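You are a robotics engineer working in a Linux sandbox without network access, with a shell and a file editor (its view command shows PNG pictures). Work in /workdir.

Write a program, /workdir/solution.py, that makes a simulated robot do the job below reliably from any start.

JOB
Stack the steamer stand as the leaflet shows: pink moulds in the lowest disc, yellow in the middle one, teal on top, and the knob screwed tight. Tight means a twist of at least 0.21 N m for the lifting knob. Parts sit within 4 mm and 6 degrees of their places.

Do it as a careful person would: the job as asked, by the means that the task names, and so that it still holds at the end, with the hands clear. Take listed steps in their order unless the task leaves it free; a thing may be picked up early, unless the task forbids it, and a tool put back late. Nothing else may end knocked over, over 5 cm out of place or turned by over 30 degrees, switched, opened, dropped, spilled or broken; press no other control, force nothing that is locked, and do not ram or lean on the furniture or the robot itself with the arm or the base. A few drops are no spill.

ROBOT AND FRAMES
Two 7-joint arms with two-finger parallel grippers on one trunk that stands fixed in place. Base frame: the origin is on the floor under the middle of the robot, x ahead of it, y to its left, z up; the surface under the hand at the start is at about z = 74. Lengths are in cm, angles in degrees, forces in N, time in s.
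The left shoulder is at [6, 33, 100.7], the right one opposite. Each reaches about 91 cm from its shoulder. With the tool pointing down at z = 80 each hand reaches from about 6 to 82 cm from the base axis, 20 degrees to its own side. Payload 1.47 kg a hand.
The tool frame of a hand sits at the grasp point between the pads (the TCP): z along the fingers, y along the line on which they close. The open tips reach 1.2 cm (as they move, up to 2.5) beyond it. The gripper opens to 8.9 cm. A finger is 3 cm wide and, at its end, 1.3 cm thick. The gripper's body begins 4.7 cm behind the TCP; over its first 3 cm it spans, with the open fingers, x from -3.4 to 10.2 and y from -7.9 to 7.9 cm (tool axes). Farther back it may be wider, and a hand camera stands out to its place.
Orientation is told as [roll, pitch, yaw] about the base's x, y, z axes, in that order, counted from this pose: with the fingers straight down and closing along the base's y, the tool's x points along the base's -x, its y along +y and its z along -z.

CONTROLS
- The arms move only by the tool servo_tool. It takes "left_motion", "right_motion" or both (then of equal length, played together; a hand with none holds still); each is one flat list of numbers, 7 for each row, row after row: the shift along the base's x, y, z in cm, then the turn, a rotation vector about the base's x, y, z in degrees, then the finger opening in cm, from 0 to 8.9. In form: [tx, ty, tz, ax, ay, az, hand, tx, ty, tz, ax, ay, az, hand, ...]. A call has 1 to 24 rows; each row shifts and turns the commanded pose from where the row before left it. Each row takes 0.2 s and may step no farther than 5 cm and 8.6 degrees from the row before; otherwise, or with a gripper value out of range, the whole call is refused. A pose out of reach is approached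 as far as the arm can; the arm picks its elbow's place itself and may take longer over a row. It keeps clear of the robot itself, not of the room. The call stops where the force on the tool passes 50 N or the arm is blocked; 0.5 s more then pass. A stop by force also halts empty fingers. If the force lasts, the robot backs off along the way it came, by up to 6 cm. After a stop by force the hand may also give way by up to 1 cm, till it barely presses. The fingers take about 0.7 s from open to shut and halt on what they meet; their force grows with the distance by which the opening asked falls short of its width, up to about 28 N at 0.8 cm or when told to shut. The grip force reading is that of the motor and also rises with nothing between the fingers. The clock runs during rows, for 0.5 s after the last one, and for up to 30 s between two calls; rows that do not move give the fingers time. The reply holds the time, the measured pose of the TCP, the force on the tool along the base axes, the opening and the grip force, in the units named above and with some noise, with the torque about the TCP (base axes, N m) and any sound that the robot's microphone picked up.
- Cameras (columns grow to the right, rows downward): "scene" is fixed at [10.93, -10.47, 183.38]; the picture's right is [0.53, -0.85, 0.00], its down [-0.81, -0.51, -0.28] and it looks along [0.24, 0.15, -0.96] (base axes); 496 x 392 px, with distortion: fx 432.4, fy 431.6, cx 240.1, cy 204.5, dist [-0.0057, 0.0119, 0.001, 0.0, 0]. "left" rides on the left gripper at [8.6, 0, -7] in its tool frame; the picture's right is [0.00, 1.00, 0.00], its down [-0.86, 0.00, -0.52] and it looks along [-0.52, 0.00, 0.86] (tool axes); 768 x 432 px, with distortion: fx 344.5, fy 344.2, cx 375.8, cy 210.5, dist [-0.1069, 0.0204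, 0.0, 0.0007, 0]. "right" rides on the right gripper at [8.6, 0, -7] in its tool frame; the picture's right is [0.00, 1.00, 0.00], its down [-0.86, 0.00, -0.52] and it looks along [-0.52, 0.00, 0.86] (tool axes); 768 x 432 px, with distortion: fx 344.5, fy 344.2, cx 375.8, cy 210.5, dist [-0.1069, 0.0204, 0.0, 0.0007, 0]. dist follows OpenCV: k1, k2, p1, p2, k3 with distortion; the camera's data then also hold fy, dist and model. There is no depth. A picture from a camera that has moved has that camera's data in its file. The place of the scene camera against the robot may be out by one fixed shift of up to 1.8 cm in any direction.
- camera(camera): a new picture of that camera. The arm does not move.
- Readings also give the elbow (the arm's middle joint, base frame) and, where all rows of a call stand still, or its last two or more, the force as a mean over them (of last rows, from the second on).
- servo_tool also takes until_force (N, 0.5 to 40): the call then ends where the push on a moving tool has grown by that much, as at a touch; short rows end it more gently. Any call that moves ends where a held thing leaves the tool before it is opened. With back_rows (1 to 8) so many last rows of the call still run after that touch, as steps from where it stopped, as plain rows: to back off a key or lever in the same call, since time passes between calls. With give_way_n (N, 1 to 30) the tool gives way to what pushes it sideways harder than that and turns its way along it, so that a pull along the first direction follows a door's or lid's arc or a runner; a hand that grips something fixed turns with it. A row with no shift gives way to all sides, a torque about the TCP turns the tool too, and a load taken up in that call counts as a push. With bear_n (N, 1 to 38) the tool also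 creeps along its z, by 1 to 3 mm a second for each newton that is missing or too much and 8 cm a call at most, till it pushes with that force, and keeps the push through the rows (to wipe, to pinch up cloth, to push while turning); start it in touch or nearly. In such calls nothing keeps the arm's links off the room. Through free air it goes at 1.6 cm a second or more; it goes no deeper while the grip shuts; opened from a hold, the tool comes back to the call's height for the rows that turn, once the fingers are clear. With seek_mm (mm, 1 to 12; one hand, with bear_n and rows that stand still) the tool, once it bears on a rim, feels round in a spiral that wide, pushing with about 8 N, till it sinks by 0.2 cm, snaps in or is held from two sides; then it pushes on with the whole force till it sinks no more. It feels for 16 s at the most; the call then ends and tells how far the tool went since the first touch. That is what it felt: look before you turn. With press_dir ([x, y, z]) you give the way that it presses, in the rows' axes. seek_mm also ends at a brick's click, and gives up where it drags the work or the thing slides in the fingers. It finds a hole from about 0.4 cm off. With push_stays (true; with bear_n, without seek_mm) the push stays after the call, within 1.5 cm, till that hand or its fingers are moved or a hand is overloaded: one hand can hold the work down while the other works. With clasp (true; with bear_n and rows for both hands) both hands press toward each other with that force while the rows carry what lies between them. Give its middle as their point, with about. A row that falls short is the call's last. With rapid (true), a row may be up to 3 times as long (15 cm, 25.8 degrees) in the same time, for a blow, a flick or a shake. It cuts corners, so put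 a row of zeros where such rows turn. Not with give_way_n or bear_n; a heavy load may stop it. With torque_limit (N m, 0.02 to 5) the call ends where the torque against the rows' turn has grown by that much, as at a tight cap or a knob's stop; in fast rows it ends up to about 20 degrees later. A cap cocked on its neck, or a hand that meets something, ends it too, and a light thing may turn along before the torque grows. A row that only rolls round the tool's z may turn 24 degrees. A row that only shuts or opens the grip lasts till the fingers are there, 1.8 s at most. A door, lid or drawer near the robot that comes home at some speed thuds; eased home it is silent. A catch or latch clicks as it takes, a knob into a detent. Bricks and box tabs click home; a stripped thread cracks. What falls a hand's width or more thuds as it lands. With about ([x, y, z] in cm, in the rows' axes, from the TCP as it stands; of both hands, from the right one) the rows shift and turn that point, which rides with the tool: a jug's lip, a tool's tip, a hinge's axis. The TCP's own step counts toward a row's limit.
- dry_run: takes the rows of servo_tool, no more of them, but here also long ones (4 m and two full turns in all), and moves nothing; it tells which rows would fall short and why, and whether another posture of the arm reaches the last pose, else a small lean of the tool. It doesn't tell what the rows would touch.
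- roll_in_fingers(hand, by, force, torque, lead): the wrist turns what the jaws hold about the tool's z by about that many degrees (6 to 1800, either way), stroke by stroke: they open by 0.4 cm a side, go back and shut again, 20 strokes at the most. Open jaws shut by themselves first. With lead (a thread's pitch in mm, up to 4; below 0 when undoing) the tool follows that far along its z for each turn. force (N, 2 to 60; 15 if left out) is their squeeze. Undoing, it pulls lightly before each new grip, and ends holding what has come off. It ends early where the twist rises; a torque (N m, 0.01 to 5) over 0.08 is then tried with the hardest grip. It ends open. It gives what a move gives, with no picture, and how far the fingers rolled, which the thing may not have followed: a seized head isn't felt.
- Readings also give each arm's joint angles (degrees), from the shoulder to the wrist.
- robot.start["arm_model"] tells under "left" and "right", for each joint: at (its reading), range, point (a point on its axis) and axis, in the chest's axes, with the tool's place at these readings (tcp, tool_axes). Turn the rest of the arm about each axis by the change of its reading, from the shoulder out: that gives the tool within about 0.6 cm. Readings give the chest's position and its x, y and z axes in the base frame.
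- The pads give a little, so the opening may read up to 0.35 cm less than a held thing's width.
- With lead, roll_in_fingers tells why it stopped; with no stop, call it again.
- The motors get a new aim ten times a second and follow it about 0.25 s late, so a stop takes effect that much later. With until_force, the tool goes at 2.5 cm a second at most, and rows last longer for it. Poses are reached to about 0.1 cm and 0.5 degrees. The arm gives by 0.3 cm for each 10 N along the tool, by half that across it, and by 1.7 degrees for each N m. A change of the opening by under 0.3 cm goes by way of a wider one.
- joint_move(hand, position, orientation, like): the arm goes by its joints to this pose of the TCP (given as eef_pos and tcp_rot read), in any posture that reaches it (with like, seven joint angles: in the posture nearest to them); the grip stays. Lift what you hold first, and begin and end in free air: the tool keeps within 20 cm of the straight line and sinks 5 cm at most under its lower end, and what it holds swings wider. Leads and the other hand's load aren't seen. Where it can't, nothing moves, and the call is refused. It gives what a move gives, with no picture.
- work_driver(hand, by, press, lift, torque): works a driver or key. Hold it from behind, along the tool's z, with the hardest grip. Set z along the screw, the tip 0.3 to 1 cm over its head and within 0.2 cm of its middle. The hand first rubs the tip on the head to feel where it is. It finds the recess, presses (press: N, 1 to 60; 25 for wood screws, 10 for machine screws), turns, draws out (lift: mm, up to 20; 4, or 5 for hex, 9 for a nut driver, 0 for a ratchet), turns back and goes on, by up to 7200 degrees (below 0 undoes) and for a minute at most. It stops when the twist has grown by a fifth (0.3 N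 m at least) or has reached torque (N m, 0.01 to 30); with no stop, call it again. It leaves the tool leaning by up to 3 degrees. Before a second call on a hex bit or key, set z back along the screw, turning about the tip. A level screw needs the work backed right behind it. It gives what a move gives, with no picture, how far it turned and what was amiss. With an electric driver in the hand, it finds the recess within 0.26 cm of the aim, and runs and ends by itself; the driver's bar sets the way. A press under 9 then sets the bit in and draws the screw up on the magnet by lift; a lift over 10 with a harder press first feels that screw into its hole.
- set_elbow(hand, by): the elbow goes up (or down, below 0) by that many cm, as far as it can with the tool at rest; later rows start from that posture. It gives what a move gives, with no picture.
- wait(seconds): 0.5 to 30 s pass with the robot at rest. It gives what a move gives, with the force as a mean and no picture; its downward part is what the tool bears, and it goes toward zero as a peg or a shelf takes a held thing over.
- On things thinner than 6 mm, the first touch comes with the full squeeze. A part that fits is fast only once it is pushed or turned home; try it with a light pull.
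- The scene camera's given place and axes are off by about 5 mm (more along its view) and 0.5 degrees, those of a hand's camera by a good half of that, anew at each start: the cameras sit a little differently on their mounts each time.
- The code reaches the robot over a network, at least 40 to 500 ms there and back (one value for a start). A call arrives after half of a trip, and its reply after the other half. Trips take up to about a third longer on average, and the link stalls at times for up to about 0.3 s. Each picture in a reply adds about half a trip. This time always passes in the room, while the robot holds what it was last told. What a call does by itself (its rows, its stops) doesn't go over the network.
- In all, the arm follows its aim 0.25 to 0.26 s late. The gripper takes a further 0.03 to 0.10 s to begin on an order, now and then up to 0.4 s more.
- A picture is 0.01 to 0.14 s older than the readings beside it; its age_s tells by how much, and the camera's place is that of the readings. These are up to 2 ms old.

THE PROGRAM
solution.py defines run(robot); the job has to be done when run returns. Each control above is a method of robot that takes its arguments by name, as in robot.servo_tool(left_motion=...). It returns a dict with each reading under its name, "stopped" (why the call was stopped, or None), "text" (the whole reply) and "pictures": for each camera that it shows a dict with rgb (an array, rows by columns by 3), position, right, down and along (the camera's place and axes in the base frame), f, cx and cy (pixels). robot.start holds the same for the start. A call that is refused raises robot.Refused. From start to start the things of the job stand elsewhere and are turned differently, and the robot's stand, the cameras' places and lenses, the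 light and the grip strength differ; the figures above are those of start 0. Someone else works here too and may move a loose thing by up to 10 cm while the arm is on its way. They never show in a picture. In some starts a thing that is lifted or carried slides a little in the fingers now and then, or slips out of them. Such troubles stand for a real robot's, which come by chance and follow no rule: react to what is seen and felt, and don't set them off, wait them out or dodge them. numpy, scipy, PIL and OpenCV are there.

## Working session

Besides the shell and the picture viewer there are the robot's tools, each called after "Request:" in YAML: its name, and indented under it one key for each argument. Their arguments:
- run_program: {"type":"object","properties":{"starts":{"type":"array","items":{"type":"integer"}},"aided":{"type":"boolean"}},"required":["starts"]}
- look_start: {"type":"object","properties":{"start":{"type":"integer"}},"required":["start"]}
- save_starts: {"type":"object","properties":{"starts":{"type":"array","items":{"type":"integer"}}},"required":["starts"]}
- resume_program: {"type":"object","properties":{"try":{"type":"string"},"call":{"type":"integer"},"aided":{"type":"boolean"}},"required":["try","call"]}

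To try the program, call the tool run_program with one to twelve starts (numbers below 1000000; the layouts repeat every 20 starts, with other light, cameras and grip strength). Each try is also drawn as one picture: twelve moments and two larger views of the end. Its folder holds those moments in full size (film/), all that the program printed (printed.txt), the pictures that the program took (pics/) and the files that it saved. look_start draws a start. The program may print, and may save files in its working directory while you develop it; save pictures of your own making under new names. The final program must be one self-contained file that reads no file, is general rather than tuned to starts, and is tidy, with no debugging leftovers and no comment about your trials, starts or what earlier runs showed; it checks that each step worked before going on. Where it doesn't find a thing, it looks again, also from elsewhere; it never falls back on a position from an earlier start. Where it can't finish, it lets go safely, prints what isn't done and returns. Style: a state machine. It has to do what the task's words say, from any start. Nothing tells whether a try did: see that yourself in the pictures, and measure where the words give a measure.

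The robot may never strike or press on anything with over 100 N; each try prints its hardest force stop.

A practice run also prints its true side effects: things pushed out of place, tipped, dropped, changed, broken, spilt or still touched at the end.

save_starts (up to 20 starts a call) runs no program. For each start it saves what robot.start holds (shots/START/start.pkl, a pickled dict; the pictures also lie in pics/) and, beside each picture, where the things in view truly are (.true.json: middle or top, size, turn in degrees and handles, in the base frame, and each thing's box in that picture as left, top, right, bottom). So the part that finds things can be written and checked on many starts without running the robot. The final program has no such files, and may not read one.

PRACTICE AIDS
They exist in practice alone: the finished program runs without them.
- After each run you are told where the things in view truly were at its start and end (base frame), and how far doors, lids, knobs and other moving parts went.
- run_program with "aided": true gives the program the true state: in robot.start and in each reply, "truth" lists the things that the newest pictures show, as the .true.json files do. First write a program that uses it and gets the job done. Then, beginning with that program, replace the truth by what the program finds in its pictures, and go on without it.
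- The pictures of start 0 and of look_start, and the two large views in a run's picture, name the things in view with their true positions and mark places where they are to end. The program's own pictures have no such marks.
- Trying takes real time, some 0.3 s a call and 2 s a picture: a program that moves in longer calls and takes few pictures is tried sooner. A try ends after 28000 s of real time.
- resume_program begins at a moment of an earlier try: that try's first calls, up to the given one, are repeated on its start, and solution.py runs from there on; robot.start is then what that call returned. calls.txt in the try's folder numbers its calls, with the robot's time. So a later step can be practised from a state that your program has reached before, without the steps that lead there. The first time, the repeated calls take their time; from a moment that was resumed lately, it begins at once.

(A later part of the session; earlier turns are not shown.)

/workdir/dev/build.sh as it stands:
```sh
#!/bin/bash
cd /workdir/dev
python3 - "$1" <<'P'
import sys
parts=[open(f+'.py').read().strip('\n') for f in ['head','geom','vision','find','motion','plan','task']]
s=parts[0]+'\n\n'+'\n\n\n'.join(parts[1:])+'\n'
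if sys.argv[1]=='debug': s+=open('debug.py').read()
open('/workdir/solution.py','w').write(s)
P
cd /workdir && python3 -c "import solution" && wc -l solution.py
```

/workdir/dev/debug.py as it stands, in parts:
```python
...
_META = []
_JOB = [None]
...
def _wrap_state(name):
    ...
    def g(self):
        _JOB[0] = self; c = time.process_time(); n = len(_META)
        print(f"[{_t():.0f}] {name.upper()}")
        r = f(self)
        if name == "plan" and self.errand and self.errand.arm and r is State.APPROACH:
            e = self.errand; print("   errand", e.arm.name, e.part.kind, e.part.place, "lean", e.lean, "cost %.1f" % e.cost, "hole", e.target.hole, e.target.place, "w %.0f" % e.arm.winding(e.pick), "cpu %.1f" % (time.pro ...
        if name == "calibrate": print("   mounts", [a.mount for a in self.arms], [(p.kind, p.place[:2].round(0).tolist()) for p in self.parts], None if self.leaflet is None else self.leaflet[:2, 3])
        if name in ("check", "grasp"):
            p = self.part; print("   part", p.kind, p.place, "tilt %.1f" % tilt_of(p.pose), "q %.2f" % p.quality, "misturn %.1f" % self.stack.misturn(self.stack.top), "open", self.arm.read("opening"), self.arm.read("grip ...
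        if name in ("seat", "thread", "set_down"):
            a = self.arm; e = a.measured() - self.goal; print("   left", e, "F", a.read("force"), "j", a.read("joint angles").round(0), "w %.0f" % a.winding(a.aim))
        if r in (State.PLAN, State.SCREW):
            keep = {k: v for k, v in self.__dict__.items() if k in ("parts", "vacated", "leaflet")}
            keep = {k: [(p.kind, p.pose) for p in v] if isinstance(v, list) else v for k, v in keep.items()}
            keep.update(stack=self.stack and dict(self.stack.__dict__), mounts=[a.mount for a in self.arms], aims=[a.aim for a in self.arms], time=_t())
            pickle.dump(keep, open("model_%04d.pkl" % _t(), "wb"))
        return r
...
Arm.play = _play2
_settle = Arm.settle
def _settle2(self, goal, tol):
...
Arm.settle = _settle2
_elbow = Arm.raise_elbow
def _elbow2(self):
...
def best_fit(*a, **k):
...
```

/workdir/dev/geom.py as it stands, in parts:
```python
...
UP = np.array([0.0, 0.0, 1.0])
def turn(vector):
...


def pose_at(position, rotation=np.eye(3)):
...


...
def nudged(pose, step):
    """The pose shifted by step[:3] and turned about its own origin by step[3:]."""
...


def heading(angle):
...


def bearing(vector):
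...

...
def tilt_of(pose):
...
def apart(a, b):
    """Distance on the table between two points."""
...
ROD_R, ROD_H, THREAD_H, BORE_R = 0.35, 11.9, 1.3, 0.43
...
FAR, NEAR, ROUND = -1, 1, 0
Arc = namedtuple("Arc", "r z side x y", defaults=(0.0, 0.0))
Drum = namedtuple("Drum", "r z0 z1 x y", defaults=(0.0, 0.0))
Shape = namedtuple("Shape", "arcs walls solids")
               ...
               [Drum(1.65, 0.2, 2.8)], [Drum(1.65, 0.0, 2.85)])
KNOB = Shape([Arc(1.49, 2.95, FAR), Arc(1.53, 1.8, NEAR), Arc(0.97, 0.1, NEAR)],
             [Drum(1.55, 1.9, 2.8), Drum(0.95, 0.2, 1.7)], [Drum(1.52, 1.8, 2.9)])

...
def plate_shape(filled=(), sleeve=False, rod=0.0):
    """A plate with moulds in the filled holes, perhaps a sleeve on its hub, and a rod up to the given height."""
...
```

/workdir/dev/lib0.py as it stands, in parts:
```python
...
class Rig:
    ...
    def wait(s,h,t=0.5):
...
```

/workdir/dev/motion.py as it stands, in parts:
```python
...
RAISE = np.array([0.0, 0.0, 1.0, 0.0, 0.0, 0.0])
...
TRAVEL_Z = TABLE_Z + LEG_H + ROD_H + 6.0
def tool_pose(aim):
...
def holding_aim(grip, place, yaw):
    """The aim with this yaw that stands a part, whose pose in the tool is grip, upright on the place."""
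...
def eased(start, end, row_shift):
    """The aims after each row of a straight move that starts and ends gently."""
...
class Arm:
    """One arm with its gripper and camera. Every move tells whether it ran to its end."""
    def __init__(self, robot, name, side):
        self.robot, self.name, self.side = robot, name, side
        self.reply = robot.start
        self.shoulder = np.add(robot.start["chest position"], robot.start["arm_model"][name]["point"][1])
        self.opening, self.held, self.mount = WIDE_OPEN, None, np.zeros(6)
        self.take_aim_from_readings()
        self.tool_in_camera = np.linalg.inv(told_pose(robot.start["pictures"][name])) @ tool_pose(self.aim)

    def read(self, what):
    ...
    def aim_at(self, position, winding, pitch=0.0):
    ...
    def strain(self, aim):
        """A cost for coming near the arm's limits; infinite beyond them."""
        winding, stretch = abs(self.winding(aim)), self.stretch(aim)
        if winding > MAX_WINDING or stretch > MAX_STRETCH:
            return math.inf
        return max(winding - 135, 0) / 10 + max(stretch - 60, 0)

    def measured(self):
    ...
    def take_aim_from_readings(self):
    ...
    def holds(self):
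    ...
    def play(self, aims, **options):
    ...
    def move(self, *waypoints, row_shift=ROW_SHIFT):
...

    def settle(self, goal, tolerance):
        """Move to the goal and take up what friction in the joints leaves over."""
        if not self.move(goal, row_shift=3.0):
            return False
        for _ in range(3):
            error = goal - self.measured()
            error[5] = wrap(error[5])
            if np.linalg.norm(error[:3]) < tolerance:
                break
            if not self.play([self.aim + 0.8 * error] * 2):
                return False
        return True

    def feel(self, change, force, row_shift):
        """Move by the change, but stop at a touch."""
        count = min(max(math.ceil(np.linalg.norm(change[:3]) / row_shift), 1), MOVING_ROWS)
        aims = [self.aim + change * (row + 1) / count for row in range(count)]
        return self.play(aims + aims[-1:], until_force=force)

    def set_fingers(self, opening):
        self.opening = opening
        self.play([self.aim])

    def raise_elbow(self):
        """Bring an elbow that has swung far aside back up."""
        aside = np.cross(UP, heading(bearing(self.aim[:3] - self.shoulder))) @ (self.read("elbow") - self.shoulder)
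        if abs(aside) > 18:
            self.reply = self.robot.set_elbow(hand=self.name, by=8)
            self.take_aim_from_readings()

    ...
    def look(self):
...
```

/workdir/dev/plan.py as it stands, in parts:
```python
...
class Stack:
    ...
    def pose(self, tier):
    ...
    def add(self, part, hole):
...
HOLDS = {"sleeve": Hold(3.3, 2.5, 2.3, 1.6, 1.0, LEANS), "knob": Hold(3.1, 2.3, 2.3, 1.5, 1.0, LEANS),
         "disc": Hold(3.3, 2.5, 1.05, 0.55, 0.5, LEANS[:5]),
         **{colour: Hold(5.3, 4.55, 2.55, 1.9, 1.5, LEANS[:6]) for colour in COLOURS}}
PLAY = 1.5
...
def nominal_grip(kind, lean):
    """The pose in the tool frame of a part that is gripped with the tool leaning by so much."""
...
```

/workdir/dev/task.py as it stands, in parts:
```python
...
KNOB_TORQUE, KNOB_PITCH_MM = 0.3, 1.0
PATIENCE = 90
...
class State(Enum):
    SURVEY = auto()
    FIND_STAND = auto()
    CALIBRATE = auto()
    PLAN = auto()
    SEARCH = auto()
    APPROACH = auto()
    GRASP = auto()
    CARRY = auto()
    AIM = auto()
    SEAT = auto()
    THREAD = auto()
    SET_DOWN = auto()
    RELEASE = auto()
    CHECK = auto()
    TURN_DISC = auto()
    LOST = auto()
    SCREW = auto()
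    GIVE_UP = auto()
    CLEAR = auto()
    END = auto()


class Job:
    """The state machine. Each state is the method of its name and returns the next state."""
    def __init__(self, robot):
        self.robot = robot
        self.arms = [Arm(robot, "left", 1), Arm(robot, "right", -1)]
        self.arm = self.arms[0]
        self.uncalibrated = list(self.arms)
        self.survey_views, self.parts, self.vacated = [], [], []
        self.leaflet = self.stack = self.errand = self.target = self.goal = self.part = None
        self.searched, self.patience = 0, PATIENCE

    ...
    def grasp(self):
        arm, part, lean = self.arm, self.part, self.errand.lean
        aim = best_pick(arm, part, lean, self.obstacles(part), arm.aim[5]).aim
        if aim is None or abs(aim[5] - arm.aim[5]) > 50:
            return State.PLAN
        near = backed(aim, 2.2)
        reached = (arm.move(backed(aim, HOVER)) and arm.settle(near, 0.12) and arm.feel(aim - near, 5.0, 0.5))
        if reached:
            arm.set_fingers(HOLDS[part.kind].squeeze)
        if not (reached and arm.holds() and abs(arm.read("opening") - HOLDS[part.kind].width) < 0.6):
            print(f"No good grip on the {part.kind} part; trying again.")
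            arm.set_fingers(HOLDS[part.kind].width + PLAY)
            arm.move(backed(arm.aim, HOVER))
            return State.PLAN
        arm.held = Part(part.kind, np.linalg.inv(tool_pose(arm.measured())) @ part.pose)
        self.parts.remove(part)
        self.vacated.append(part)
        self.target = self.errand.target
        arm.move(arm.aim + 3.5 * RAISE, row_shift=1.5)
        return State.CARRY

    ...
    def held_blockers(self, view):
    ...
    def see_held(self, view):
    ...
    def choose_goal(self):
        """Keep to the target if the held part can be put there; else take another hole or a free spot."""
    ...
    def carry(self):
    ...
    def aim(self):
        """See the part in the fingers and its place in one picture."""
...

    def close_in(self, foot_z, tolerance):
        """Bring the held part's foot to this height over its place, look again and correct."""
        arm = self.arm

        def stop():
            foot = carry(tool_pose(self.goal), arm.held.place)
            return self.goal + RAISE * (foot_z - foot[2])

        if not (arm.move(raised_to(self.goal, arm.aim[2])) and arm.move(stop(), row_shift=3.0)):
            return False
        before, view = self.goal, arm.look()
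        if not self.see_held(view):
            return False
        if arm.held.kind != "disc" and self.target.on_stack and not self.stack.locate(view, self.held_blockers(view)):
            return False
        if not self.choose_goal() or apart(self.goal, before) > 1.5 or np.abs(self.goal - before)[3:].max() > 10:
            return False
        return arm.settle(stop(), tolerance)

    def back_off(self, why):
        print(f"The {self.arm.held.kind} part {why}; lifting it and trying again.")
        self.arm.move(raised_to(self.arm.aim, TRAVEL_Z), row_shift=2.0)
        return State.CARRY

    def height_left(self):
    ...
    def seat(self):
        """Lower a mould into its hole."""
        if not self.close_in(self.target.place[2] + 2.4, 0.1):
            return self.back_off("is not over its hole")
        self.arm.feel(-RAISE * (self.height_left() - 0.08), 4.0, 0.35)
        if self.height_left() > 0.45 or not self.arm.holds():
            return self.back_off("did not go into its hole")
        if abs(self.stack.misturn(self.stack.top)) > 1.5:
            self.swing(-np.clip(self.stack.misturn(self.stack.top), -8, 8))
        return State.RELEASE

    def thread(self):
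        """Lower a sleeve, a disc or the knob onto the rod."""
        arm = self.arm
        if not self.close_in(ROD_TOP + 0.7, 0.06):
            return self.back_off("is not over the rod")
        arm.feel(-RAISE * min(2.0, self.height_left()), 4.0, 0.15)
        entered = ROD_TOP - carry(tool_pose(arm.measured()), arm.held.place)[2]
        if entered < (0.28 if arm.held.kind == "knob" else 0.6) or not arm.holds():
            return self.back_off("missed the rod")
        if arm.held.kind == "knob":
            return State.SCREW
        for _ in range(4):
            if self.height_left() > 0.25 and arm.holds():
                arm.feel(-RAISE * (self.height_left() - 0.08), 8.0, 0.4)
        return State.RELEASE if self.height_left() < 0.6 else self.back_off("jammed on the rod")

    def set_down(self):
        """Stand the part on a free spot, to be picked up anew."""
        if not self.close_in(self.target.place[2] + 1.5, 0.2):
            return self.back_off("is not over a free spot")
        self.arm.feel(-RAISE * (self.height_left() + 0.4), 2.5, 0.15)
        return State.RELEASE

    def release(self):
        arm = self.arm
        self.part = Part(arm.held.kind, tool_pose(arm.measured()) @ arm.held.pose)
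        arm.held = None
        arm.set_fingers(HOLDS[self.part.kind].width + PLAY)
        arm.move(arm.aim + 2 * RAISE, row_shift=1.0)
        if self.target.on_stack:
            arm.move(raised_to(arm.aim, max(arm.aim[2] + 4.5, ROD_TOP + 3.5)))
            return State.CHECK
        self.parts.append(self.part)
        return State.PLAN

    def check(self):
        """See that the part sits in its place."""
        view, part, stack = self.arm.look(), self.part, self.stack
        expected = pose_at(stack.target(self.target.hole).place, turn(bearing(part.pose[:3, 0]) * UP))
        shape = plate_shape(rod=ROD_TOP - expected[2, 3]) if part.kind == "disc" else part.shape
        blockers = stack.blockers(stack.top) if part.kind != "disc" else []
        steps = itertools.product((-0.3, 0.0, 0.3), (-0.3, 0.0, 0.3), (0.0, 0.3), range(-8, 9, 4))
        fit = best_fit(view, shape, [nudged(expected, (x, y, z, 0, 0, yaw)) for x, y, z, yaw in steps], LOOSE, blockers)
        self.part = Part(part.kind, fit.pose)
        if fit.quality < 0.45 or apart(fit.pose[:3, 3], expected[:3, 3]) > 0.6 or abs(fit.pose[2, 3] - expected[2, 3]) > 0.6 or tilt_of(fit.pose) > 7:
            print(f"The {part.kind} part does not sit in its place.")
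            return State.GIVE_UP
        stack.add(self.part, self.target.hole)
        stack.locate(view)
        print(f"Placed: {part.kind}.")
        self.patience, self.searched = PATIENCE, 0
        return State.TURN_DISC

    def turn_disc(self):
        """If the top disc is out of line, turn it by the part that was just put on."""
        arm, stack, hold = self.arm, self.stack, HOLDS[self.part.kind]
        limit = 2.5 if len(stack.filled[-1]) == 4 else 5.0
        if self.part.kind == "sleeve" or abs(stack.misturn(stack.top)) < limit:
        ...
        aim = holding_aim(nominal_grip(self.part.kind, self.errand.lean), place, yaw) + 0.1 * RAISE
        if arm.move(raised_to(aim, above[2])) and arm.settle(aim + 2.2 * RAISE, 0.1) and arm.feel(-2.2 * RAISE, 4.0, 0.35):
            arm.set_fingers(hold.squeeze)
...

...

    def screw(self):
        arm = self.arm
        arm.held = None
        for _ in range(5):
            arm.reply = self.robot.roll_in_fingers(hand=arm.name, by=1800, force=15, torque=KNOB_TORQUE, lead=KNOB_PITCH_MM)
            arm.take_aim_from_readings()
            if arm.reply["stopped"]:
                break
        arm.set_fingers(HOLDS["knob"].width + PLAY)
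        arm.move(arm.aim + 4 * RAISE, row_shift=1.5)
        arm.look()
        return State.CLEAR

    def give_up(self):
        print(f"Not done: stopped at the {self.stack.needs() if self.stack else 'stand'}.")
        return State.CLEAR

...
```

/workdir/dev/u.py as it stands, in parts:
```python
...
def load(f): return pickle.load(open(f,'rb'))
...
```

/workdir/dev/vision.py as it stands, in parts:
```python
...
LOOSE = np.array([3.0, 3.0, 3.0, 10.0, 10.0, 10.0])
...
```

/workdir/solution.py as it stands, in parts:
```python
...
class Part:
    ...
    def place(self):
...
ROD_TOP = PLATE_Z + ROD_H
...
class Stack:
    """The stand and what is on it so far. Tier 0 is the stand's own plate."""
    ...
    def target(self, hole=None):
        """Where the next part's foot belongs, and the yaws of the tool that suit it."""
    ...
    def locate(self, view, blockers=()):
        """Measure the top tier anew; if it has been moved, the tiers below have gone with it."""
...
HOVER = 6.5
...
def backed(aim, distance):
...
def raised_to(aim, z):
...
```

```bash
cd /workdir/dev; python3 - <<'E'
import re
def sub(f,a,b):
    s=open(f).read(); assert s.count(a)==1,(f,a[:60],s.count(a)); open(f,'w').write(s.replace(a,b))
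def between(f,a,b,new):
    s=open(f).read(); i=s.index(a); j=s.index(b,i); open(f,'w').write(s[:i]+new+s[j:])
sub('geom.py','''KNOB = Shape([Arc(1.49, 2.95, FAR), Arc(1.53, 1.8, NEAR), Arc(0.97, 0.1, NEAR)],
             [Drum(1.55, 1.9, 2.8), Drum(0.95, 0.2, 1.7)], [Drum(1.52, 1.8, 2.9)])''',
'''KNOB = Shape([Arc(1.49, 2.85, FAR), Arc(1.53, 1.7, NEAR), Arc(0.97, 0.0, NEAR)],
             [Drum(1.53, 1.8, 2.7), Drum(0.95, 0.2, 1.6)], [Drum(1.52, 1.7, 2.8)])''')
between('motion.py','    def settle(','    def feel(','')
sub('motion.py','    def set_fingers(','''    def glide(self, goal, leg, force, row_shift, way=RAISE):
        """Come in to the goal from that way, but stop at a touch. Each leg takes up what friction has left over."""
        distance = (self.measured() - goal) @ way
        stops = np.linspace(distance, 0.0, max(math.ceil(distance / leg), 1) + 1)[1:]
        return all(self.feel(goal + left * way - self.measured(), force, row_shift) for left in stops)

    def set_fingers(''')
sub('motion.py','return max(winding - 135, 0) / 10 + max(stretch - 60, 0)','return max(winding - 100, 0) / 40 + max(winding - 135, 0) / 10 + max(stretch - 60, 0)')
sub('task.py','''        near = backed(aim, 2.2)
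        reached = (arm.move(backed(aim, HOVER)) and arm.settle(near, 0.12) and arm.feel(aim - near, 5.0, 0.5))
''','''        reached = arm.move(backed(aim, HOVER)) and arm.glide(aim, 2.2, 5.0, 0.5, backed(aim, 1.0) - aim)
''')
between('task.py','    def close_in(','    def back_off(','''    def with_foot_at(self, z):
        """The goal, raised so that the held part's foot is at this height."""
        return raised_to(self.goal, self.goal[2] + z - carry(tool_pose(self.goal), self.arm.held.place)[2])

    def close_in(self, z):
        """Bring the held part's foot to this height over its place, look again and correct the goal."""
        arm, before = self.arm, self.goal
        if not (arm.move(raised_to(self.goal, arm.aim[2])) and arm.move(self.with_foot_at(z), row_shift=3.0)):
            return False
        view = arm.look()
        if not self.see_held(view):
            return False
        if arm.held.kind != "disc" and self.target.on_stack and not self.stack.locate(view, self.held_blockers(view)):
            return False
        if not self.choose_goal() or apart(self.goal, before) > 1.5 or np.abs(self.goal - before)[3:].max() > 10:
            return False
        self.goal[:3] += 0.06 * math.sqrt(self.misses % 8) * heading(137.5 * self.misses)
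        return arm.move(np.r_[self.goal[:2], arm.aim[2], self.goal[3:]])

''')
sub('task.py','''        self.arm.move(raised_to(self.arm.aim, TRAVEL_Z), row_shift=2.0)
        return State.CARRY''','''        self.misses += 1
        self.arm.move(raised_to(self.arm.aim, TRAVEL_Z), row_shift=2.0)
        return State.CARRY''')
sub('task.py','''        if not self.close_in(self.target.place[2] + 2.4, 0.1):
            return self.back_off("is not over its hole")
        self.arm.feel(-RAISE * (self.height_left() - 0.08), 4.0, 0.35)
''','''        if not self.close_in(self.target.place[2] + 3.2):
            return self.back_off("is not over its hole")
        self.arm.glide(self.goal + 0.08 * RAISE, 0.9, 4.0, 0.3)
''')
between('task.py','    def thread(','    def release(','''    def thread(self):
        """Lower a sleeve, a disc or the knob onto the rod."""
        arm = self.arm
        if not self.close_in(ROD_TOP + 1.9):
            return self.back_off("is not over the rod")
        if arm.glide(self.with_foot_at(ROD_TOP - THREAD_H - 0.7), 0.6, 4.0, 0.15):
            arm.glide(self.goal + 0.08 * RAISE, 2.2, 6.0, 0.4)
        if not arm.holds() or self.height_left() > (0.95 if arm.held.kind == "knob" else 0.5):
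            return self.back_off("did not go onto the rod")
        return State.SCREW if arm.held.kind == "knob" else State.RELEASE

    def set_down(self):
        """Stand the part on a free spot, to be picked up anew."""
        if not self.close_in(self.target.place[2] + 1.5):
            return self.back_off("is not over a free spot")
        self.arm.glide(self.goal - 0.4 * RAISE, 1.0, 2.5, 0.15)
        return State.RELEASE

''')
sub('task.py','if arm.move(raised_to(aim, above[2])) and arm.settle(aim + 2.2 * RAISE, 0.1) and arm.feel(-2.2 * RAISE, 4.0, 0.35):',
 'if arm.move(raised_to(aim, above[2]), aim + 4 * RAISE) and arm.glide(aim, 1.4, 4.0, 0.35):')
sub('task.py','self.searched, self.patience = 0, PATIENCE','self.searched, self.misses, self.patience = 0, 0, PATIENCE')
sub('task.py','self.patience, self.searched = PATIENCE, 0','self.searched, self.misses, self.patience = 0, 0, PATIENCE')
between('debug.py','_settle = Arm.settle','_elbow = Arm','''_glide = Arm.glide
def _glide2(self, goal, *a):
    errs = []; feel = self.feel
    def f(*b):
        ok = feel(*b); errs.append((self.measured() - goal)[:3].round(2).tolist()); return ok
    self.feel = f; ok = _glide(self, goal, *a); del self.feel
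    print("   glide", ok, *errs); return ok
Arm.glide = _glide2
''')
E
cat > mkres.py <<'E'
# usage: python3 dev/mkres.py model.pkl experiment.py   -> solution.py (debug build + resume harness)
import sys,subprocess,pickle,base64
subprocess.run(['/workdir/dev/build.sh','debug'])
m=pickle.load(open(sys.argv[1],'rb'))
s0=pickle.load(open('/workdir/shots/0/start.pkl','rb'))
m['arm_model']=s0['arm_model']
import numpy as np
def plain(o):
    if isinstance(o,np.ndarray): return 'np.array(%r)'%o.tolist()
    if isinstance(o,dict): return '{'+','.join('%r:%s'%(k,plain(v)) for k,v in o.items())+'}'
    if isinstance(o,list): return '['+','.join(map(plain,o))+']'
    if isinstance(o,tuple): return '('+''.join(plain(x)+',' for x in o)+')'
    if isinstance(o,np.generic): return repr(o.item())
    return repr(o)
s=open('/workdir/solution.py').read()+'\n_M='+plain(m)+'''
def _resume(robot):
    class R:
        def __getattr__(self, k): return getattr(robot, k)
        def roll_in_fingers(self, **k):
            r = robot.roll_in_fingers(**k); print("   roll", " | ".join(l for l in r["text"].split("\\n") if not l.startswith(("chest", "truth", "left_" if k["hand"] == "right" else "right_")))); return r
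    r = R(); st = dict(robot.wait(seconds=0.5)); st["arm_model"] = _M["arm_model"]
    st["pictures"] = {n: robot.camera(camera=n)["pictures"][n] for n in ("left", "right")}
    _META.extend([None, None])
    r.start = st; j = Job(r); _JOB[0] = j; j.uncalibrated = []
    j.parts = [Part(*p) for p in _M["parts"]]; j.vacated = [Part(*p) for p in _M["vacated"]]; j.leaflet = _M["leaflet"]
    j.stack = Stack(np.eye(4)); j.stack.__dict__.update(_M["stack"])
    for a, m in zip(j.arms, _M["mounts"]): a.mount = m; a.opening = min(float(a.read("opening")), 8.9)
    return j
'''+open(sys.argv[2]).read()
open('/workdir/solution.py','w').write(s)
E
cat > x1.py <<'E'
def run(robot):
    j = _resume(robot); a = j.arm = j.arms[1]; a.opening = 2.3
    def st(n): print(n, a.measured(), "F", a.read("force"), a.reply.get("right_mean force"), "T", a.read("wrist_torque"), a.read("opening"))
    st("start")
    a.held = Part("knob", pose_at((0.0, 0, 3.8), np.diag([-1., 1, -1])))
    j.see_held(a.look())
    c = carry(tool_pose(a.measured()), a.held.place); print("knob", c); c[2] = 0
    ang = -120
    goal = np.r_[c + turn(ang * UP) @ (a.aim[:3] - c) - 0.1 * UP, a.aim[3:5], a.aim[5] + ang]
    a.move(goal); a.play([a.aim] * 3); st("turned")
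    for k in range(8):
        a.play([a.aim + 0.06 * RAISE] * 4); st("pull")
        if a.reply["right_mean force"][2] < -2.0: break
    j.see_held(a.look())
E
ls /workdir/shots | head -3; cd /workdir; python3 dev/mkres.py runs/008_start0/model_0776.pkl dev/x1.py; python3 -c "import solution"
```

```text
0
1
10
1480 solution.py
```

Request:
resume_program:
  try: "008_start0"
  call: 457

```text
start 0: the program ran to its end; ended at 793 s after 15 calls; force stops 0; side effects: st knob is still touched; picture: runs/009_start0/film.png
truly, at the start (base frame, cm): steamer stand middle [41.5, 1.6, 81.0], turned -172.0 degrees; pink cake mould middle [32.6, 42.6, 76.0], turned -89.0 degrees; pink cake mould middle [40.9, 34.2, 76.0], turned -89.0 degrees; pink cake mould middle [33.3, -38.1, 76.0], turned -90.0 degrees; pink cake mould middle [41.5, -20.9, 76.0], turned -90.0 degrees; spacer sleeve middle [55.7, 5.7, 75.5], turned 166.0 degrees; steamer disc middle [53.5, 31.6, 75.2], turned -89.0 degrees; yellow cake mould middle [32.9, 25.4, 76.0], turned -89.0 degrees; yellow cake mould middle [40.8, 42.8, 76.0], turned -89.0 degrees; yellow cake mould middle [33.3, -29.5, 76.0], turned -90.0 degrees; yellow cake mould middle [41.5, -38.1, 76.0], turned -90.0 degrees; spacer sleeve middle [34.6, -48.8, 75.5], turned -134.0 degrees; steamer disc middle [54.0, -26.7, 75.2], turned -90.0 degrees; teal cake mould middle [32.2, 33.3, 76.0], turned -162.0 degrees; teal cake mould middle [39.8, 22.5, 76.0], turned 89.0 degrees; teal cake mould middle [33.0, -22.3, 76.0], turned -19.0 degrees
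truly, at the end (base frame, cm): steamer stand middle [41.5, 1.6, 81.0], turned -172.0 degrees; pink cake mould middle [44.6, 5.6, 76.7], turned -82.0 degrees; pink cake mould middle [37.3, 4.7, 76.7], turned -82.0 degrees; steamer disc middle [41.5, 1.6, 86.0], turned -82.0 degrees; yellow cake mould middle [42.3, -3.6, 81.3], turned -126.0 degrees; yellow cake mould middle [36.6, 0.8, 81.3], turned -141.0 degrees; yellow cake mould middle [40.8, 6.5, 81.3], turned -127.0 degrees; steamer disc middle [41.5, 1.6, 81.4], turned -126.0 degrees; teal cake mould middle [37.6, 4.6, 85.9], turned -172.0 degrees; teal cake mould middle [45.6, -1.6, 85.9], turned 82.0 degrees; teal cake mould middle [38.6, -2.4, 85.9], turned -23.0 degrees; teal cake mould middle [44.7, 5.8, 85.9], turned -83.0 degrees; lifting knob middle [41.5, 1.6, 89.6], turned 10.0 degrees; sleeve tray middle [45.4, 34.3, 74.6], turned -89.0 degrees; steamer leaflet middle [74.2, 1.0, 87.3], turned -90.0 degrees; knob tray middle [46.0, -29.5, 74.6], turned -90.0 degrees
start [  41.49    1.52   92.16   -0.3     0.2  -135.2 ] F [ 2.8  4.5 -0.2] [1.76, 2.47, -0.81] T [ 0.12 -0.07  0.03] 3.21
   pic 2
   held q 0.76 [0.02 0.   4.32] d [0.02 0.   0.52] swing -0.0
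knob [41.5   1.56 87.84]
turned [  41.53    1.58   92.1    -0.3    -0.1  -255.4 ] F [ 0.2  0.3 -0.3] [-0.17, 0.08, -0.35] T [-0.01  0.   -0.05] 3.21
pull [  41.53    1.58   92.11   -0.3    -0.1  -255.4 ] F [ 0.   0.8 -1.3] [0.1, 0.14, -0.53] T [0.   0.03 0.  ] 3.21
pull [  41.53    1.58   92.11   -0.3    -0.1  -255.4 ] F [-0.6  0.9  0.1] [-0.03, -0.07, -0.19] T [-0.02 -0.02  0.01] 3.21
pull [  41.53    1.58   92.2    -0.3    -0.1  -255.4 ] F [ 0.5 -1.2 -0.6] [-0.06, -0.1, -0.24] T [-0.01  0.    0.  ] 3.21
pull [  41.54    1.61   92.3    -0.3    -0.1  -255.4 ] F [-0.4 -0.7 -1.1] [-0.16, 0.05, -0.28] T [ 0.   -0.05  0.01] 3.21
pull [  41.54    1.61   92.3    -0.3    -0.1  -255.4 ] F [0.8 0.3 0.2] [-0.41, -0.12, -0.28] T [0.   0.01 0.  ] 3.21
pull [  41.52    1.6    92.37   -0.3    -0.1  -255.4 ] F [-0.2  0.6  0.6] [-0.08, 0.07, -0.15] T [ 0.01 -0.01  0.04] 3.21
pull [  41.53    1.58   92.46   -0.3    -0.1  -255.4 ] F [-0.7 -0.2  0. ] [-0.43, 0.13, -0.35] T [-0.01 -0.01  0.01] 3.21
pull [  41.53    1.58   92.46   -0.3    -0.1  -255.4 ] F [0.2 0.7 0. ] [-0.11, 0.16, -0.25] T [-0.01  0.    0.01] 3.21
   pic 3
   held q 0.74 [ 0.06 -0.    4.3 ] d [ 0.04 -0.   -0.02] swing -0.0
```

```bash
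cd /workdir/dev; cat > x1.py <<'E'
def run(robot):
    j = _resume(robot); a = j.arm = j.arms[1]; a.opening = 2.3
    def st(n): print(n, a.measured(), "F", a.reply.get("right_mean force"), "T", a.read("wrist_torque"), a.read("opening"), [l for l in a.reply["text"].split("\n") if not l.startswith(("left", "right", "chest", "time"))])
    st("start")
    a.held = Part("knob", pose_at((0.0, 0, 4.2), np.diag([-1., 1, -1])))
    j.see_held(a.look())
    a.play([a.aim] * 3, bear_n=6, seek_mm=3); a.take_aim_from_readings(); st("seek")
    a.play([a.aim] * 3); st("rest")
    j.see_held(a.look())
    c = carry(tool_pose(a.measured()), a.held.place); print("knob", c); c[2] = 0
    ang = -120
    goal = np.r_[c + turn(ang * UP) @ (a.aim[:3] - c), a.aim[3:5], a.aim[5] + ang]
    a.play(eased(a.aim, goal, 1.0)[0], bear_n=3); a.take_aim_from_readings(); st("turned")
    a.play([a.aim] * 3); st("rest")
    for k in range(8):
        a.play([a.aim + 0.06 * RAISE] * 4); st("pull")
        if a.reply["right_mean force"][2] < -2.0: break
    j.see_held(a.look())
E
cd /workdir; python3 dev/mkres.py runs/008_start0/model_0776.pkl dev/x1.py
```

```text
1480 solution.py
```

Request:
resume_program:
  try: "008_start0"
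  call: 457

```text
start 0: the program ran to its end; ended at 809 s after 16 calls; force stops 0; side effects: st knob is still touched; picture: runs/010_start0/film.png
truly, at the start (base frame, cm): steamer stand middle [41.5, 1.6, 81.0], turned -172.0 degrees; pink cake mould middle [32.6, 42.6, 76.0], turned -89.0 degrees; pink cake mould middle [40.9, 34.2, 76.0], turned -89.0 degrees; pink cake mould middle [33.3, -38.1, 76.0], turned -90.0 degrees; pink cake mould middle [41.5, -20.9, 76.0], turned -90.0 degrees; spacer sleeve middle [55.7, 5.7, 75.5], turned 166.0 degrees; steamer disc middle [53.5, 31.6, 75.2], turned -89.0 degrees; yellow cake mould middle [32.9, 25.4, 76.0], turned -89.0 degrees; yellow cake mould middle [40.8, 42.8, 76.0], turned -89.0 degrees; yellow cake mould middle [33.3, -29.5, 76.0], turned -90.0 degrees; yellow cake mould middle [41.5, -38.1, 76.0], turned -90.0 degrees; spacer sleeve middle [34.6, -48.8, 75.5], turned -134.0 degrees; steamer disc middle [54.0, -26.7, 75.2], turned -90.0 degrees; teal cake mould middle [32.2, 33.3, 76.0], turned -162.0 degrees; teal cake mould middle [39.8, 22.5, 76.0], turned 89.0 degrees; teal cake mould middle [33.0, -22.3, 76.0], turned -19.0 degrees
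truly, at the end (base frame, cm): steamer stand middle [41.6, 1.5, 81.0], turned -172.0 degrees; pink cake mould middle [44.7, 5.6, 76.7], turned -82.0 degrees; pink cake mould middle [37.4, 4.6, 76.8], turned -82.0 degrees; steamer disc middle [41.6, 1.5, 86.0], turned -82.0 degrees; yellow cake mould middle [42.3, -3.7, 81.3], turned -126.0 degrees; yellow cake mould middle [36.6, 0.7, 81.4], turned -141.0 degrees; yellow cake mould middle [40.8, 6.4, 81.4], turned -127.0 degrees; steamer disc middle [41.6, 1.5, 81.4], turned -126.0 degrees; teal cake mould middle [37.7, 4.6, 86.0], turned -172.0 degrees; teal cake mould middle [45.7, -1.7, 85.9], turned 82.0 degrees; teal cake mould middle [38.6, -2.5, 85.9], turned -23.0 degrees; teal cake mould middle [44.7, 5.7, 85.9], turned -83.0 degrees; lifting knob middle [41.6, 1.5, 89.0], turned 10.0 degrees; sleeve tray middle [45.4, 34.3, 74.6], turned -89.0 degrees; steamer leaflet middle [74.2, 1.0, 87.3], turned -90.0 degrees; knob tray middle [46.0, -29.5, 74.6], turned -90.0 degrees
start [  41.49    1.52   92.16   -0.3     0.2  -135.2 ] F [1.76, 2.47, -0.81] T [ 0.12 -0.07  0.03] 3.21 []
   pic 2
   held q 0.76 [0.03 0.02 4.32] d [0.03 0.02 0.12] swing -0.0
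seek [  41.67    1.56   91.83   -0.8    -1.9  -133.6 ] F [0.04, 0.64, 5.21] T [ 0.22  0.1  -0.01] 3.21 ['the right tool went since the first touch: [0.16, 0.02, -0.02]']
rest [  41.66    1.56   91.83   -0.8    -1.9  -133.6 ] F [-2.62, 5.58, -0.38] T [ 0.19  0.09 -0.06] 3.21 []
   pic 3
   held q 0.74 [0.07 0.01 4.3 ] d [ 0.04 -0.01 -0.02] swing -0.0
knob [41.57  1.54 87.53]
turned [  41.56    1.42   91.79   -0.3    -2.   -254.5 ] F None T [0.18 0.08 0.05] 3.15 []
rest [  41.56    1.42   91.79   -0.3    -1.9  -254.5 ] F [-3.46, 3.27, 2.76] T [0.13 0.08 0.02] 3.15 []
pull [  41.56    1.41   91.8    -0.3    -2.1  -254.7 ] F [-1.97, 5.23, 2.04] T [0.02 0.03 0.05] 3.15 []
pull [  41.56    1.4    91.8    -0.3    -2.1  -254.7 ] F [-1.79, 5.27, 1.77] T [0.09 0.07 0.04] 3.15 []
pull [  41.59    1.39   91.8    -0.2    -2.2  -254.7 ] F [-3.14, 4.24, 1.09] T [0.11 0.03 0.06] 3.15 []
pull [  41.58    1.4    91.8    -0.2    -2.1  -254.7 ] F [-2.44, 4.02, -0.93] T [ 0.08 -0.02  0.  ] 3.15 []
pull [  41.61    1.37   91.81   -0.1    -2.2  -254.7 ] F [-2.3, 4.73, -0.5] T [0.17 0.06 0.05] 3.15 []
pull [  41.64    1.29   91.85   -0.1    -2.2  -254.7 ] F [-1.82, 5.04, -2.36] T [ 0.19  0.03 -0.01] 3.15 []
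   pic 4
   held q 0.72 [0.08 0.01 4.28] d [ 0.01 -0.   -0.02] swing -0.0
```

```bash
cd /workdir/dev; cat > ed.py <<'E'
def sub(f,a,b):
    f='/workdir/dev/'+f; s=open(f).read(); assert s.count(a)==1,(f,a[:60],s.count(a)); open(f,'w').write(s.replace(a,b))
def between(f,a,b,new):
    f='/workdir/dev/'+f; s=open(f).read(); i=s.index(a); j=s.index(b,i); open(f,'w').write(s[:i]+new+s[j:])
E
python3 - <<'E'
from ed import *
sub('motion.py','    def set_fingers(','''    def bear(self, force):
        """Creep on along the fingers till they push with this force."""
        self.play([self.aim] * 8, bear_n=force)
        self.take_aim_from_readings()

    def set_fingers(''')
sub('task.py','''        if not arm.holds() or self.height_left() > (0.95 if arm.held.kind == "knob" else 0.5):
            return self.back_off("did not go onto the rod")
        return State.SCREW if arm.held.kind == "knob" else State.RELEASE
''','''        if arm.held.kind == "knob":
            return State.START_KNOB
        return State.RELEASE if arm.holds() and self.height_left() < 0.5 else self.back_off("did not go down the rod")

    def start_knob(self):
        """Press the knob home on the mouth of the thread, and see that the rod is in it."""
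        arm = self.arm
        arm.bear(4.0)
        if self.see_held(view := arm.look()) and carry(view.tool, arm.held.place)[2] < ROD_TOP - 0.18:
            return State.RELEASE
        return self.back_off("did not go onto the rod")
''')
sub('task.py','    THREAD = auto()\n','    THREAD = auto()\n    START_KNOB = auto()\n')
between('task.py','    def check(','    def turn_disc(','''    def check(self):
        """See that the part sits in its place."""
        view, part, stack = self.arm.look(), self.part, self.stack
        expected = pose_at(stack.target(self.target.hole).place, turn(bearing(part.pose[:3, 0]) * UP))
        shape = plate_shape(rod=ROD_TOP - expected[2, 3]) if part.kind == "disc" else part.shape
        blockers = stack.blockers(stack.top) if part.kind != "disc" else []
        steps = itertools.product((-0.3, 0.0, 0.3), (-0.3, 0.0, 0.3), (0.0, 0.35, 0.7), range(-8, 9, 4))
        fit = best_fit(view, shape, [nudged(expected, (x, y, z, 0, 0, yaw)) for x, y, z, yaw in steps], LOOSE, blockers)
        self.part = Part(part.kind, fit.pose, fit.quality)
        off, above = apart(self.part.place, expected[:3, 3]), self.part.place[2] - expected[2, 3]
        if fit.quality < 0.45 or off > 0.6 or abs(above) > (1.2 if part.kind == "knob" else 0.6) or tilt_of(fit.pose) > 9:
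            print(f"The {part.kind} part does not sit in its place.")
            return State.GIVE_UP
        if part.kind == "knob":
            return State.CLEAR if self.tight and above < 0.4 else State.SCREW
        stack.add(self.part, self.target.hole)
        stack.locate(view)
        print(f"Placed: {part.kind}.")
        self.searched, self.misses, self.patience = 0, 0, PATIENCE
        return State.TURN_DISC

''')
between('task.py','    def screw(','    def give_up(','''    def screw(self):
        """Centre the hand on the knob and roll the knob in the fingers till it is tight."""
        arm, above = self.arm, self.arm.aim
        aim = holding_aim(nominal_grip("knob", 0), self.part.place, arm.aim_at(self.part.place, 0)[5])
        self.tight = False
        if arm.move(raised_to(aim, above[2])) and arm.glide(aim, 1.4, 4.0, 0.35):
            for _ in range(4):
                why = arm.roll(1800, KNOB_TORQUE, KNOB_PITCH_MM)
                if why:
                    self.tight = "rose to the torque" in why
                    break
        arm.set_fingers(HOLDS["knob"].width + PLAY)
        arm.move(raised_to(arm.aim, above[2]), row_shift=1.5)
        return State.CHECK

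''')
sub('motion.py','    def raise_elbow(','''    def roll(self, angle, torque, lead):
        """Screw what is between the fingers in; tells why that stopped early, if it did."""
        self.reply = self.robot.roll_in_fingers(hand=self.name, by=angle, force=15, torque=torque, lead=lead)
        self.take_aim_from_readings()
        return self.reply["stopped"]

    def raise_elbow(''')
sub('task.py','self.searched, self.misses, self.patience = 0, 0, PATIENCE\n\n    def run(self):\n        state = State.SURVEY\n','self.searched, self.misses, self.patience = 0, 0, PATIENCE\n        self.tight = False\n\n    def run(self, state=State.SURVEY):\n')
sub('debug.py','if name in ("seat", "thread", "set_down"):','if name in ("seat", "thread", "set_down", "start_knob"):')
E
cat > x1.py <<'E'
def run(robot):
    j = _resume(robot); a = j.arm = j.arms[1]; a.opening = 2.3
    a.held = Part("knob", pose_at((0.0, 0, 4.2), np.diag([-1., 1, -1])))
    j.target = j.stack.target(); j.goal = a.aim.copy()
    j.run(State.START_KNOB)
E
cd /workdir; python3 dev/mkres.py runs/008_start0/model_0776.pkl dev/x1.py
```

```text
1505 solution.py
```

Request:
resume_program:
  try: "008_start0"
  call: 457

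```text
start 0: the program ran to its end; ended at 960 s after 23 calls; force stops 0; side effects: none; picture: runs/011_start0/film.png
truly, at the start (base frame, cm): steamer stand middle [41.5, 1.6, 81.0], turned -172.0 degrees; pink cake mould middle [32.6, 42.6, 76.0], turned -89.0 degrees; pink cake mould middle [40.9, 34.2, 76.0], turned -89.0 degrees; pink cake mould middle [33.3, -38.1, 76.0], turned -90.0 degrees; pink cake mould middle [41.5, -20.9, 76.0], turned -90.0 degrees; spacer sleeve middle [55.7, 5.7, 75.5], turned 166.0 degrees; steamer disc middle [53.5, 31.6, 75.2], turned -89.0 degrees; yellow cake mould middle [32.9, 25.4, 76.0], turned -89.0 degrees; yellow cake mould middle [40.8, 42.8, 76.0], turned -89.0 degrees; yellow cake mould middle [33.3, -29.5, 76.0], turned -90.0 degrees; yellow cake mould middle [41.5, -38.1, 76.0], turned -90.0 degrees; spacer sleeve middle [34.6, -48.8, 75.5], turned -134.0 degrees; steamer disc middle [54.0, -26.7, 75.2], turned -90.0 degrees; teal cake mould middle [32.2, 33.3, 76.0], turned -162.0 degrees; teal cake mould middle [39.8, 22.5, 76.0], turned 89.0 degrees; teal cake mould middle [33.0, -22.3, 76.0], turned -19.0 degrees
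truly, at the end (base frame, cm): steamer stand middle [41.5, 1.5, 81.0], turned -172.0 degrees; pink cake mould middle [38.5, -2.5, 76.7], turned -81.0 degrees; pink cake mould middle [44.7, 5.6, 76.7], turned -82.0 degrees; pink cake mould middle [37.4, 4.7, 76.7], turned -83.0 degrees; steamer disc middle [41.5, 1.6, 86.0], turned -83.0 degrees; yellow cake mould middle [36.6, 0.8, 81.3], turned -141.0 degrees; yellow cake mould middle [40.8, 6.4, 81.3], turned -127.0 degrees; steamer disc middle [41.5, 1.6, 81.4], turned -127.0 degrees; teal cake mould middle [37.6, 4.6, 85.9], turned -173.0 degrees; teal cake mould middle [45.6, -1.6, 85.9], turned 82.0 degrees; teal cake mould middle [38.5, -2.4, 85.9], turned -24.0 degrees; teal cake mould middle [44.7, 5.7, 85.9], turned -83.0 degrees; lifting knob middle [41.5, 1.5, 88.4], turned 70.0 degrees; sleeve tray middle [45.4, 34.3, 74.6], turned -89.0 degrees; knob tray middle [46.0, -29.5, 74.6], turned -90.0 degrees
[776] START_KNOB
   pic 2
   held q 0.74 [0.05 0.01 4.32] d [0.05 0.01 0.12] swing -0.0
   left [ 0.02  0.01 -0.31  0.    0.    0.  ] F [1.1 2.1 2.8] j [ 21.   8.  24. 116.  -4.  56.   2.] w -1
[778] RELEASE
[783] CHECK
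   pic 3
   part knob [41.53  1.62 87.64] tilt 1.8 q 0.68 misturn -0.5 open 4.58 0.1
[783] SCREW
   glide True [-0.03, -0.11, 5.2] [-0.03, 0.17, 3.99] [0.08, 0.08, 2.61] [-0.07, -0.19, 1.25] [-0.03, 0.12, 0.01]
   roll time: 855.2 | right_eef_pos: [41.47, 1.57, 91.43] | right_tcp_rot: [-0.5, -0.2, 74.4] | right_force: [-0.1, -0.8, 0.0] | right_mean force: [0.01, 0.09, 0.0] | right_wrist_torque: [-0.01, 0.0, 0.01] | right_opening: 4.77 | right_gripper_force: 0.0 | right_joint angles: [32.6, 7.9, 12.3, 116.7, -2.4, 55.2, 151.8] | right_elbow: [13.07, -27.09, 129.06] | fingers rolled: 1050.0 | strokes: 7
   roll time: 917.3 | right_eef_pos: [41.6, 1.62, 91.37] | right_tcp_rot: [-0.1, 0.0, 74.3] | right_force: [0.3, 0.0, 0.0] | right_mean force: [0.13, -0.01, 0.12] | right_wrist_torque: [0.0, 0.0, 0.01] | right_opening: 4.7 | right_gripper_force: 0.1 | right_joint angles: [33.1, 8.3, 11.6, 116.2, -2.2, 55.6, 151.5] | right_elbow: [12.79, -26.84, 129.01] | fingers rolled: 900.0 | strokes: 6
   roll time: 951.9 | right_eef_pos: [41.52, 1.59, 91.37] | right_tcp_rot: [0.3, 0.5, -124.6] | right_force: [0.2, 0.1, -0.4] | right_mean force: [-0.16, -0.16, -0.09] | right_wrist_torque: [-0.01, 0.0, 0.0] | right_opening: 4.67 | right_gripper_force: 0.1 | right_joint angles: [22.5, 8.3, 22.6, 116.8, -4.1, 55.0, -8.2] | right_elbow: [13.72, -27.51, 128.89] | fingers rolled: 234.0 | strokes: 4 | stopped: the twist at the wrist rose to the torque asked for
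[956] CHECK
   pic 4
   part knob [41.56  1.56 86.95] tilt 1.1 q 0.76 misturn -0.5 open 4.6 0.0
[956] CLEAR
```

```bash
cd /workdir/dev; cat > x1.py <<'E'
def run(robot):
    j = _resume(robot); a = j.arms[1]; a.set_fingers(5.0); a.move(a.aim + 8 * RAISE)
    rng = np.random.default_rng(1); out = {}
    for rep, (x, y, w) in enumerate([(41, 1.5, 0), (48, -12, 60), (35, 8, -50), (41, -5, 100), (52, 3, -20), (38, -15, 20)]):
        for gain in (0.0, 0.35, 0.7):
            goal = a.aim_at((x + rng.normal() , y + rng.normal(), 93.5), w)
            a.move(goal + 7 * RAISE); a.move(goal + 3.6 * RAISE, row_shift=3.0); errs = []
            for k in range(6):
                e = a.measured() - goal; errs.append(e[:2].copy())
                a.feel(np.r_[-gain * e[:2], -0.6, 0, 0, 0], 4.0, 0.15)
            errs.append((a.measured() - goal)[:2]); errs = np.array(errs)
            print("E", rep, gain, (errs.T * 100).round().astype(int).tolist())
            out.setdefault(gain, []).append(errs)
    for g, e in out.items(): print("RMS", g, np.sqrt((np.array(e) ** 2).sum(2).mean(0)))
E
cd /workdir; python3 dev/mkres.py runs/008_start0/model_0776.pkl dev/x1.py
```

```text
1505 solution.py
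```

Request:
resume_program:
  try: "011_start0"
  call: 478

```text
start 0: the program ran to its end; ended at 1212 s after 149 calls; force stops 0; side effects: none; picture: runs/012_start0/film.png
truly, at the start (base frame, cm): steamer stand middle [41.5, 1.6, 81.0], turned -172.0 degrees; pink cake mould middle [32.6, 42.6, 76.0], turned -89.0 degrees; pink cake mould middle [40.9, 34.2, 76.0], turned -89.0 degrees; pink cake mould middle [33.3, -38.1, 76.0], turned -90.0 degrees; pink cake mould middle [41.5, -20.9, 76.0], turned -90.0 degrees; spacer sleeve middle [55.7, 5.7, 75.5], turned 166.0 degrees; steamer disc middle [53.5, 31.6, 75.2], turned -89.0 degrees; yellow cake mould middle [32.9, 25.4, 76.0], turned -89.0 degrees; yellow cake mould middle [40.8, 42.8, 76.0], turned -89.0 degrees; yellow cake mould middle [33.3, -29.5, 76.0], turned -90.0 degrees; yellow cake mould middle [41.5, -38.1, 76.0], turned -90.0 degrees; spacer sleeve middle [34.6, -48.8, 75.5], turned -134.0 degrees; steamer disc middle [54.0, -26.7, 75.2], turned -90.0 degrees; teal cake mould middle [32.2, 33.3, 76.0], turned -162.0 degrees; teal cake mould middle [39.8, 22.5, 76.0], turned 89.0 degrees; teal cake mould middle [33.0, -22.3, 76.0], turned -19.0 degrees
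truly, at the end (base frame, cm): steamer stand middle [41.5, 1.6, 81.0], turned -172.0 degrees; pink cake mould middle [45.6, -1.5, 76.7], turned -81.0 degrees; pink cake mould middle [44.7, 5.6, 76.7], turned -82.0 degrees; pink cake mould middle [37.4, 4.7, 76.7], turned -82.0 degrees; spacer sleeve middle [41.5, 1.5, 83.7], turned 165.0 degrees; steamer disc middle [41.5, 1.6, 86.0], turned -82.0 degrees; yellow cake mould middle [42.3, -3.6, 81.3], turned -127.0 degrees; yellow cake mould middle [36.6, 0.7, 81.3], turned -141.0 degrees; yellow cake mould middle [40.8, 6.5, 81.3], turned -127.0 degrees; steamer disc middle [41.5, 1.6, 81.4], turned -126.0 degrees; teal cake mould middle [37.6, 4.6, 85.9], turned -172.0 degrees; teal cake mould middle [45.6, -1.6, 85.9], turned 82.0 degrees; teal cake mould middle [38.6, -2.4, 85.9], turned -23.0 degrees; teal cake mould middle [44.7, 5.7, 85.9], turned -83.0 degrees; lifting knob middle [41.5, 1.6, 88.4], turned 71.0 degrees; knob tray middle [46.0, -29.5, 74.6], turned -90.0 degrees
E 0 0.0 [[16, 16, 14, 11, 2, -1, 6], [0, -1, -1, -5, 2, 1, 7]]
E 0 0.35 [[10, 5, 6, 3, 3, 3, 8], [4, 1, 2, 7, -9, -2, -9]]
E 0 0.7 [[13, 5, -3, -3, 0, -10, 0], [-3, -1, 5, -2, 0, 2, 6]]
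E 1 0.0 [[1, 9, 8, -1, 4, 6, 6], [9, 16, 2, 7, 3, 4, 0]]
E 1 0.35 [[8, -1, 5, 3, -3, -1, 3], [-13, 1, -8, 2, 14, 4, 8]]
E 1 0.7 [[9, -2, -1, 4, -7, -9, -6], [8, 1, -11, 7, -1, -3, 2]]
E 2 0.0 [[7, 4, -10, -5, -6, 6, 15], [17, 8, 5, -3, -1, 4, 12]]
E 2 0.35 [[9, -4, -8, 6, -2, 2, 4], [22, 7, -5, -1, 4, -5, 1]]
E 2 0.7 [[-1, -1, 2, 4, 2, -2, 2], [1, 5, 4, -15, 12, -2, -1]]
E 3 0.0 [[5, 2, -5, -5, -1, -8, 2], [-1, -6, -9, -7, -8, -14, -10]]
E 3 0.35 [[2, -3, 3, -2, -9, 8, 0], [3, -5, -2, -5, -12, 0, 6]]
E 3 0.7 [[2, 11, -4, 1, 1, -11, 8], [-3, -5, -1, -6, 9, 1, -17]]
E 4 0.0 [[4, 9, 4, 22, 6, 14, 13], [-3, -3, 0, 9, -1, 1, 1]]
E 4 0.35 [[29, 1, 10, -2, 2, -10, 4], [-6, -6, -1, -12, -4, 2, 0]]
E 4 0.7 [[11, 1, -2, 10, 6, -3, 9], [-18, 1, 3, 15, -13, 13, 8]]
E 5 0.0 [[22, 21, 22, 12, 15, 18, 6], [-8, -9, -10, -7, -6, -17, -13]]
E 5 0.35 [[9, 13, 10, -1, 2, 5, 8], [-10, 2, -1, -7, 5, 6, 7]]
E 5 0.7 [[-1, 16, -5, -4, 13, 6, -1], [-10, -3, 13, 3, -2, -5, 1]]
RMS 0.0 [0.15 0.15 0.14 0.13 0.09 0.14 0.13]
RMS 0.35 [0.18 0.07 0.09 0.08 0.1  0.07 0.08]
RMS 0.7 [0.12 0.09 0.08 0.11 0.11 0.1  0.1 ]
```

```bash
cd /workdir/dev; python3 - <<'E'
from ed import *
between('motion.py','    def glide(','    def bear(','''    def glide(self, goal, leg, force, row_shift, way=RAISE):
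        """Come in to the goal from that way, but stop at a touch. Each leg takes up some of the hand's drift."""
        distance = (self.measured() - goal) @ way
        for left in np.linspace(distance, 0.0, max(math.ceil(distance / leg), 1) + 1)[1:]:
            error = goal + left * way - self.measured()
            if not self.feel(0.4 * error + 0.6 * (error @ way) * way, force, row_shift):
                return False
        return True

''')
sub('debug.py','errs.append((self.measured() - goal)[:3].round(2).tolist())','errs.append(((self.measured() - goal)[:3] * 100).round().astype(int).tolist())')
E
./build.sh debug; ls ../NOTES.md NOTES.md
```

```text
1508 solution.py
../NOTES.md
ls: cannot access 'NOTES.md': No such file or directory
```

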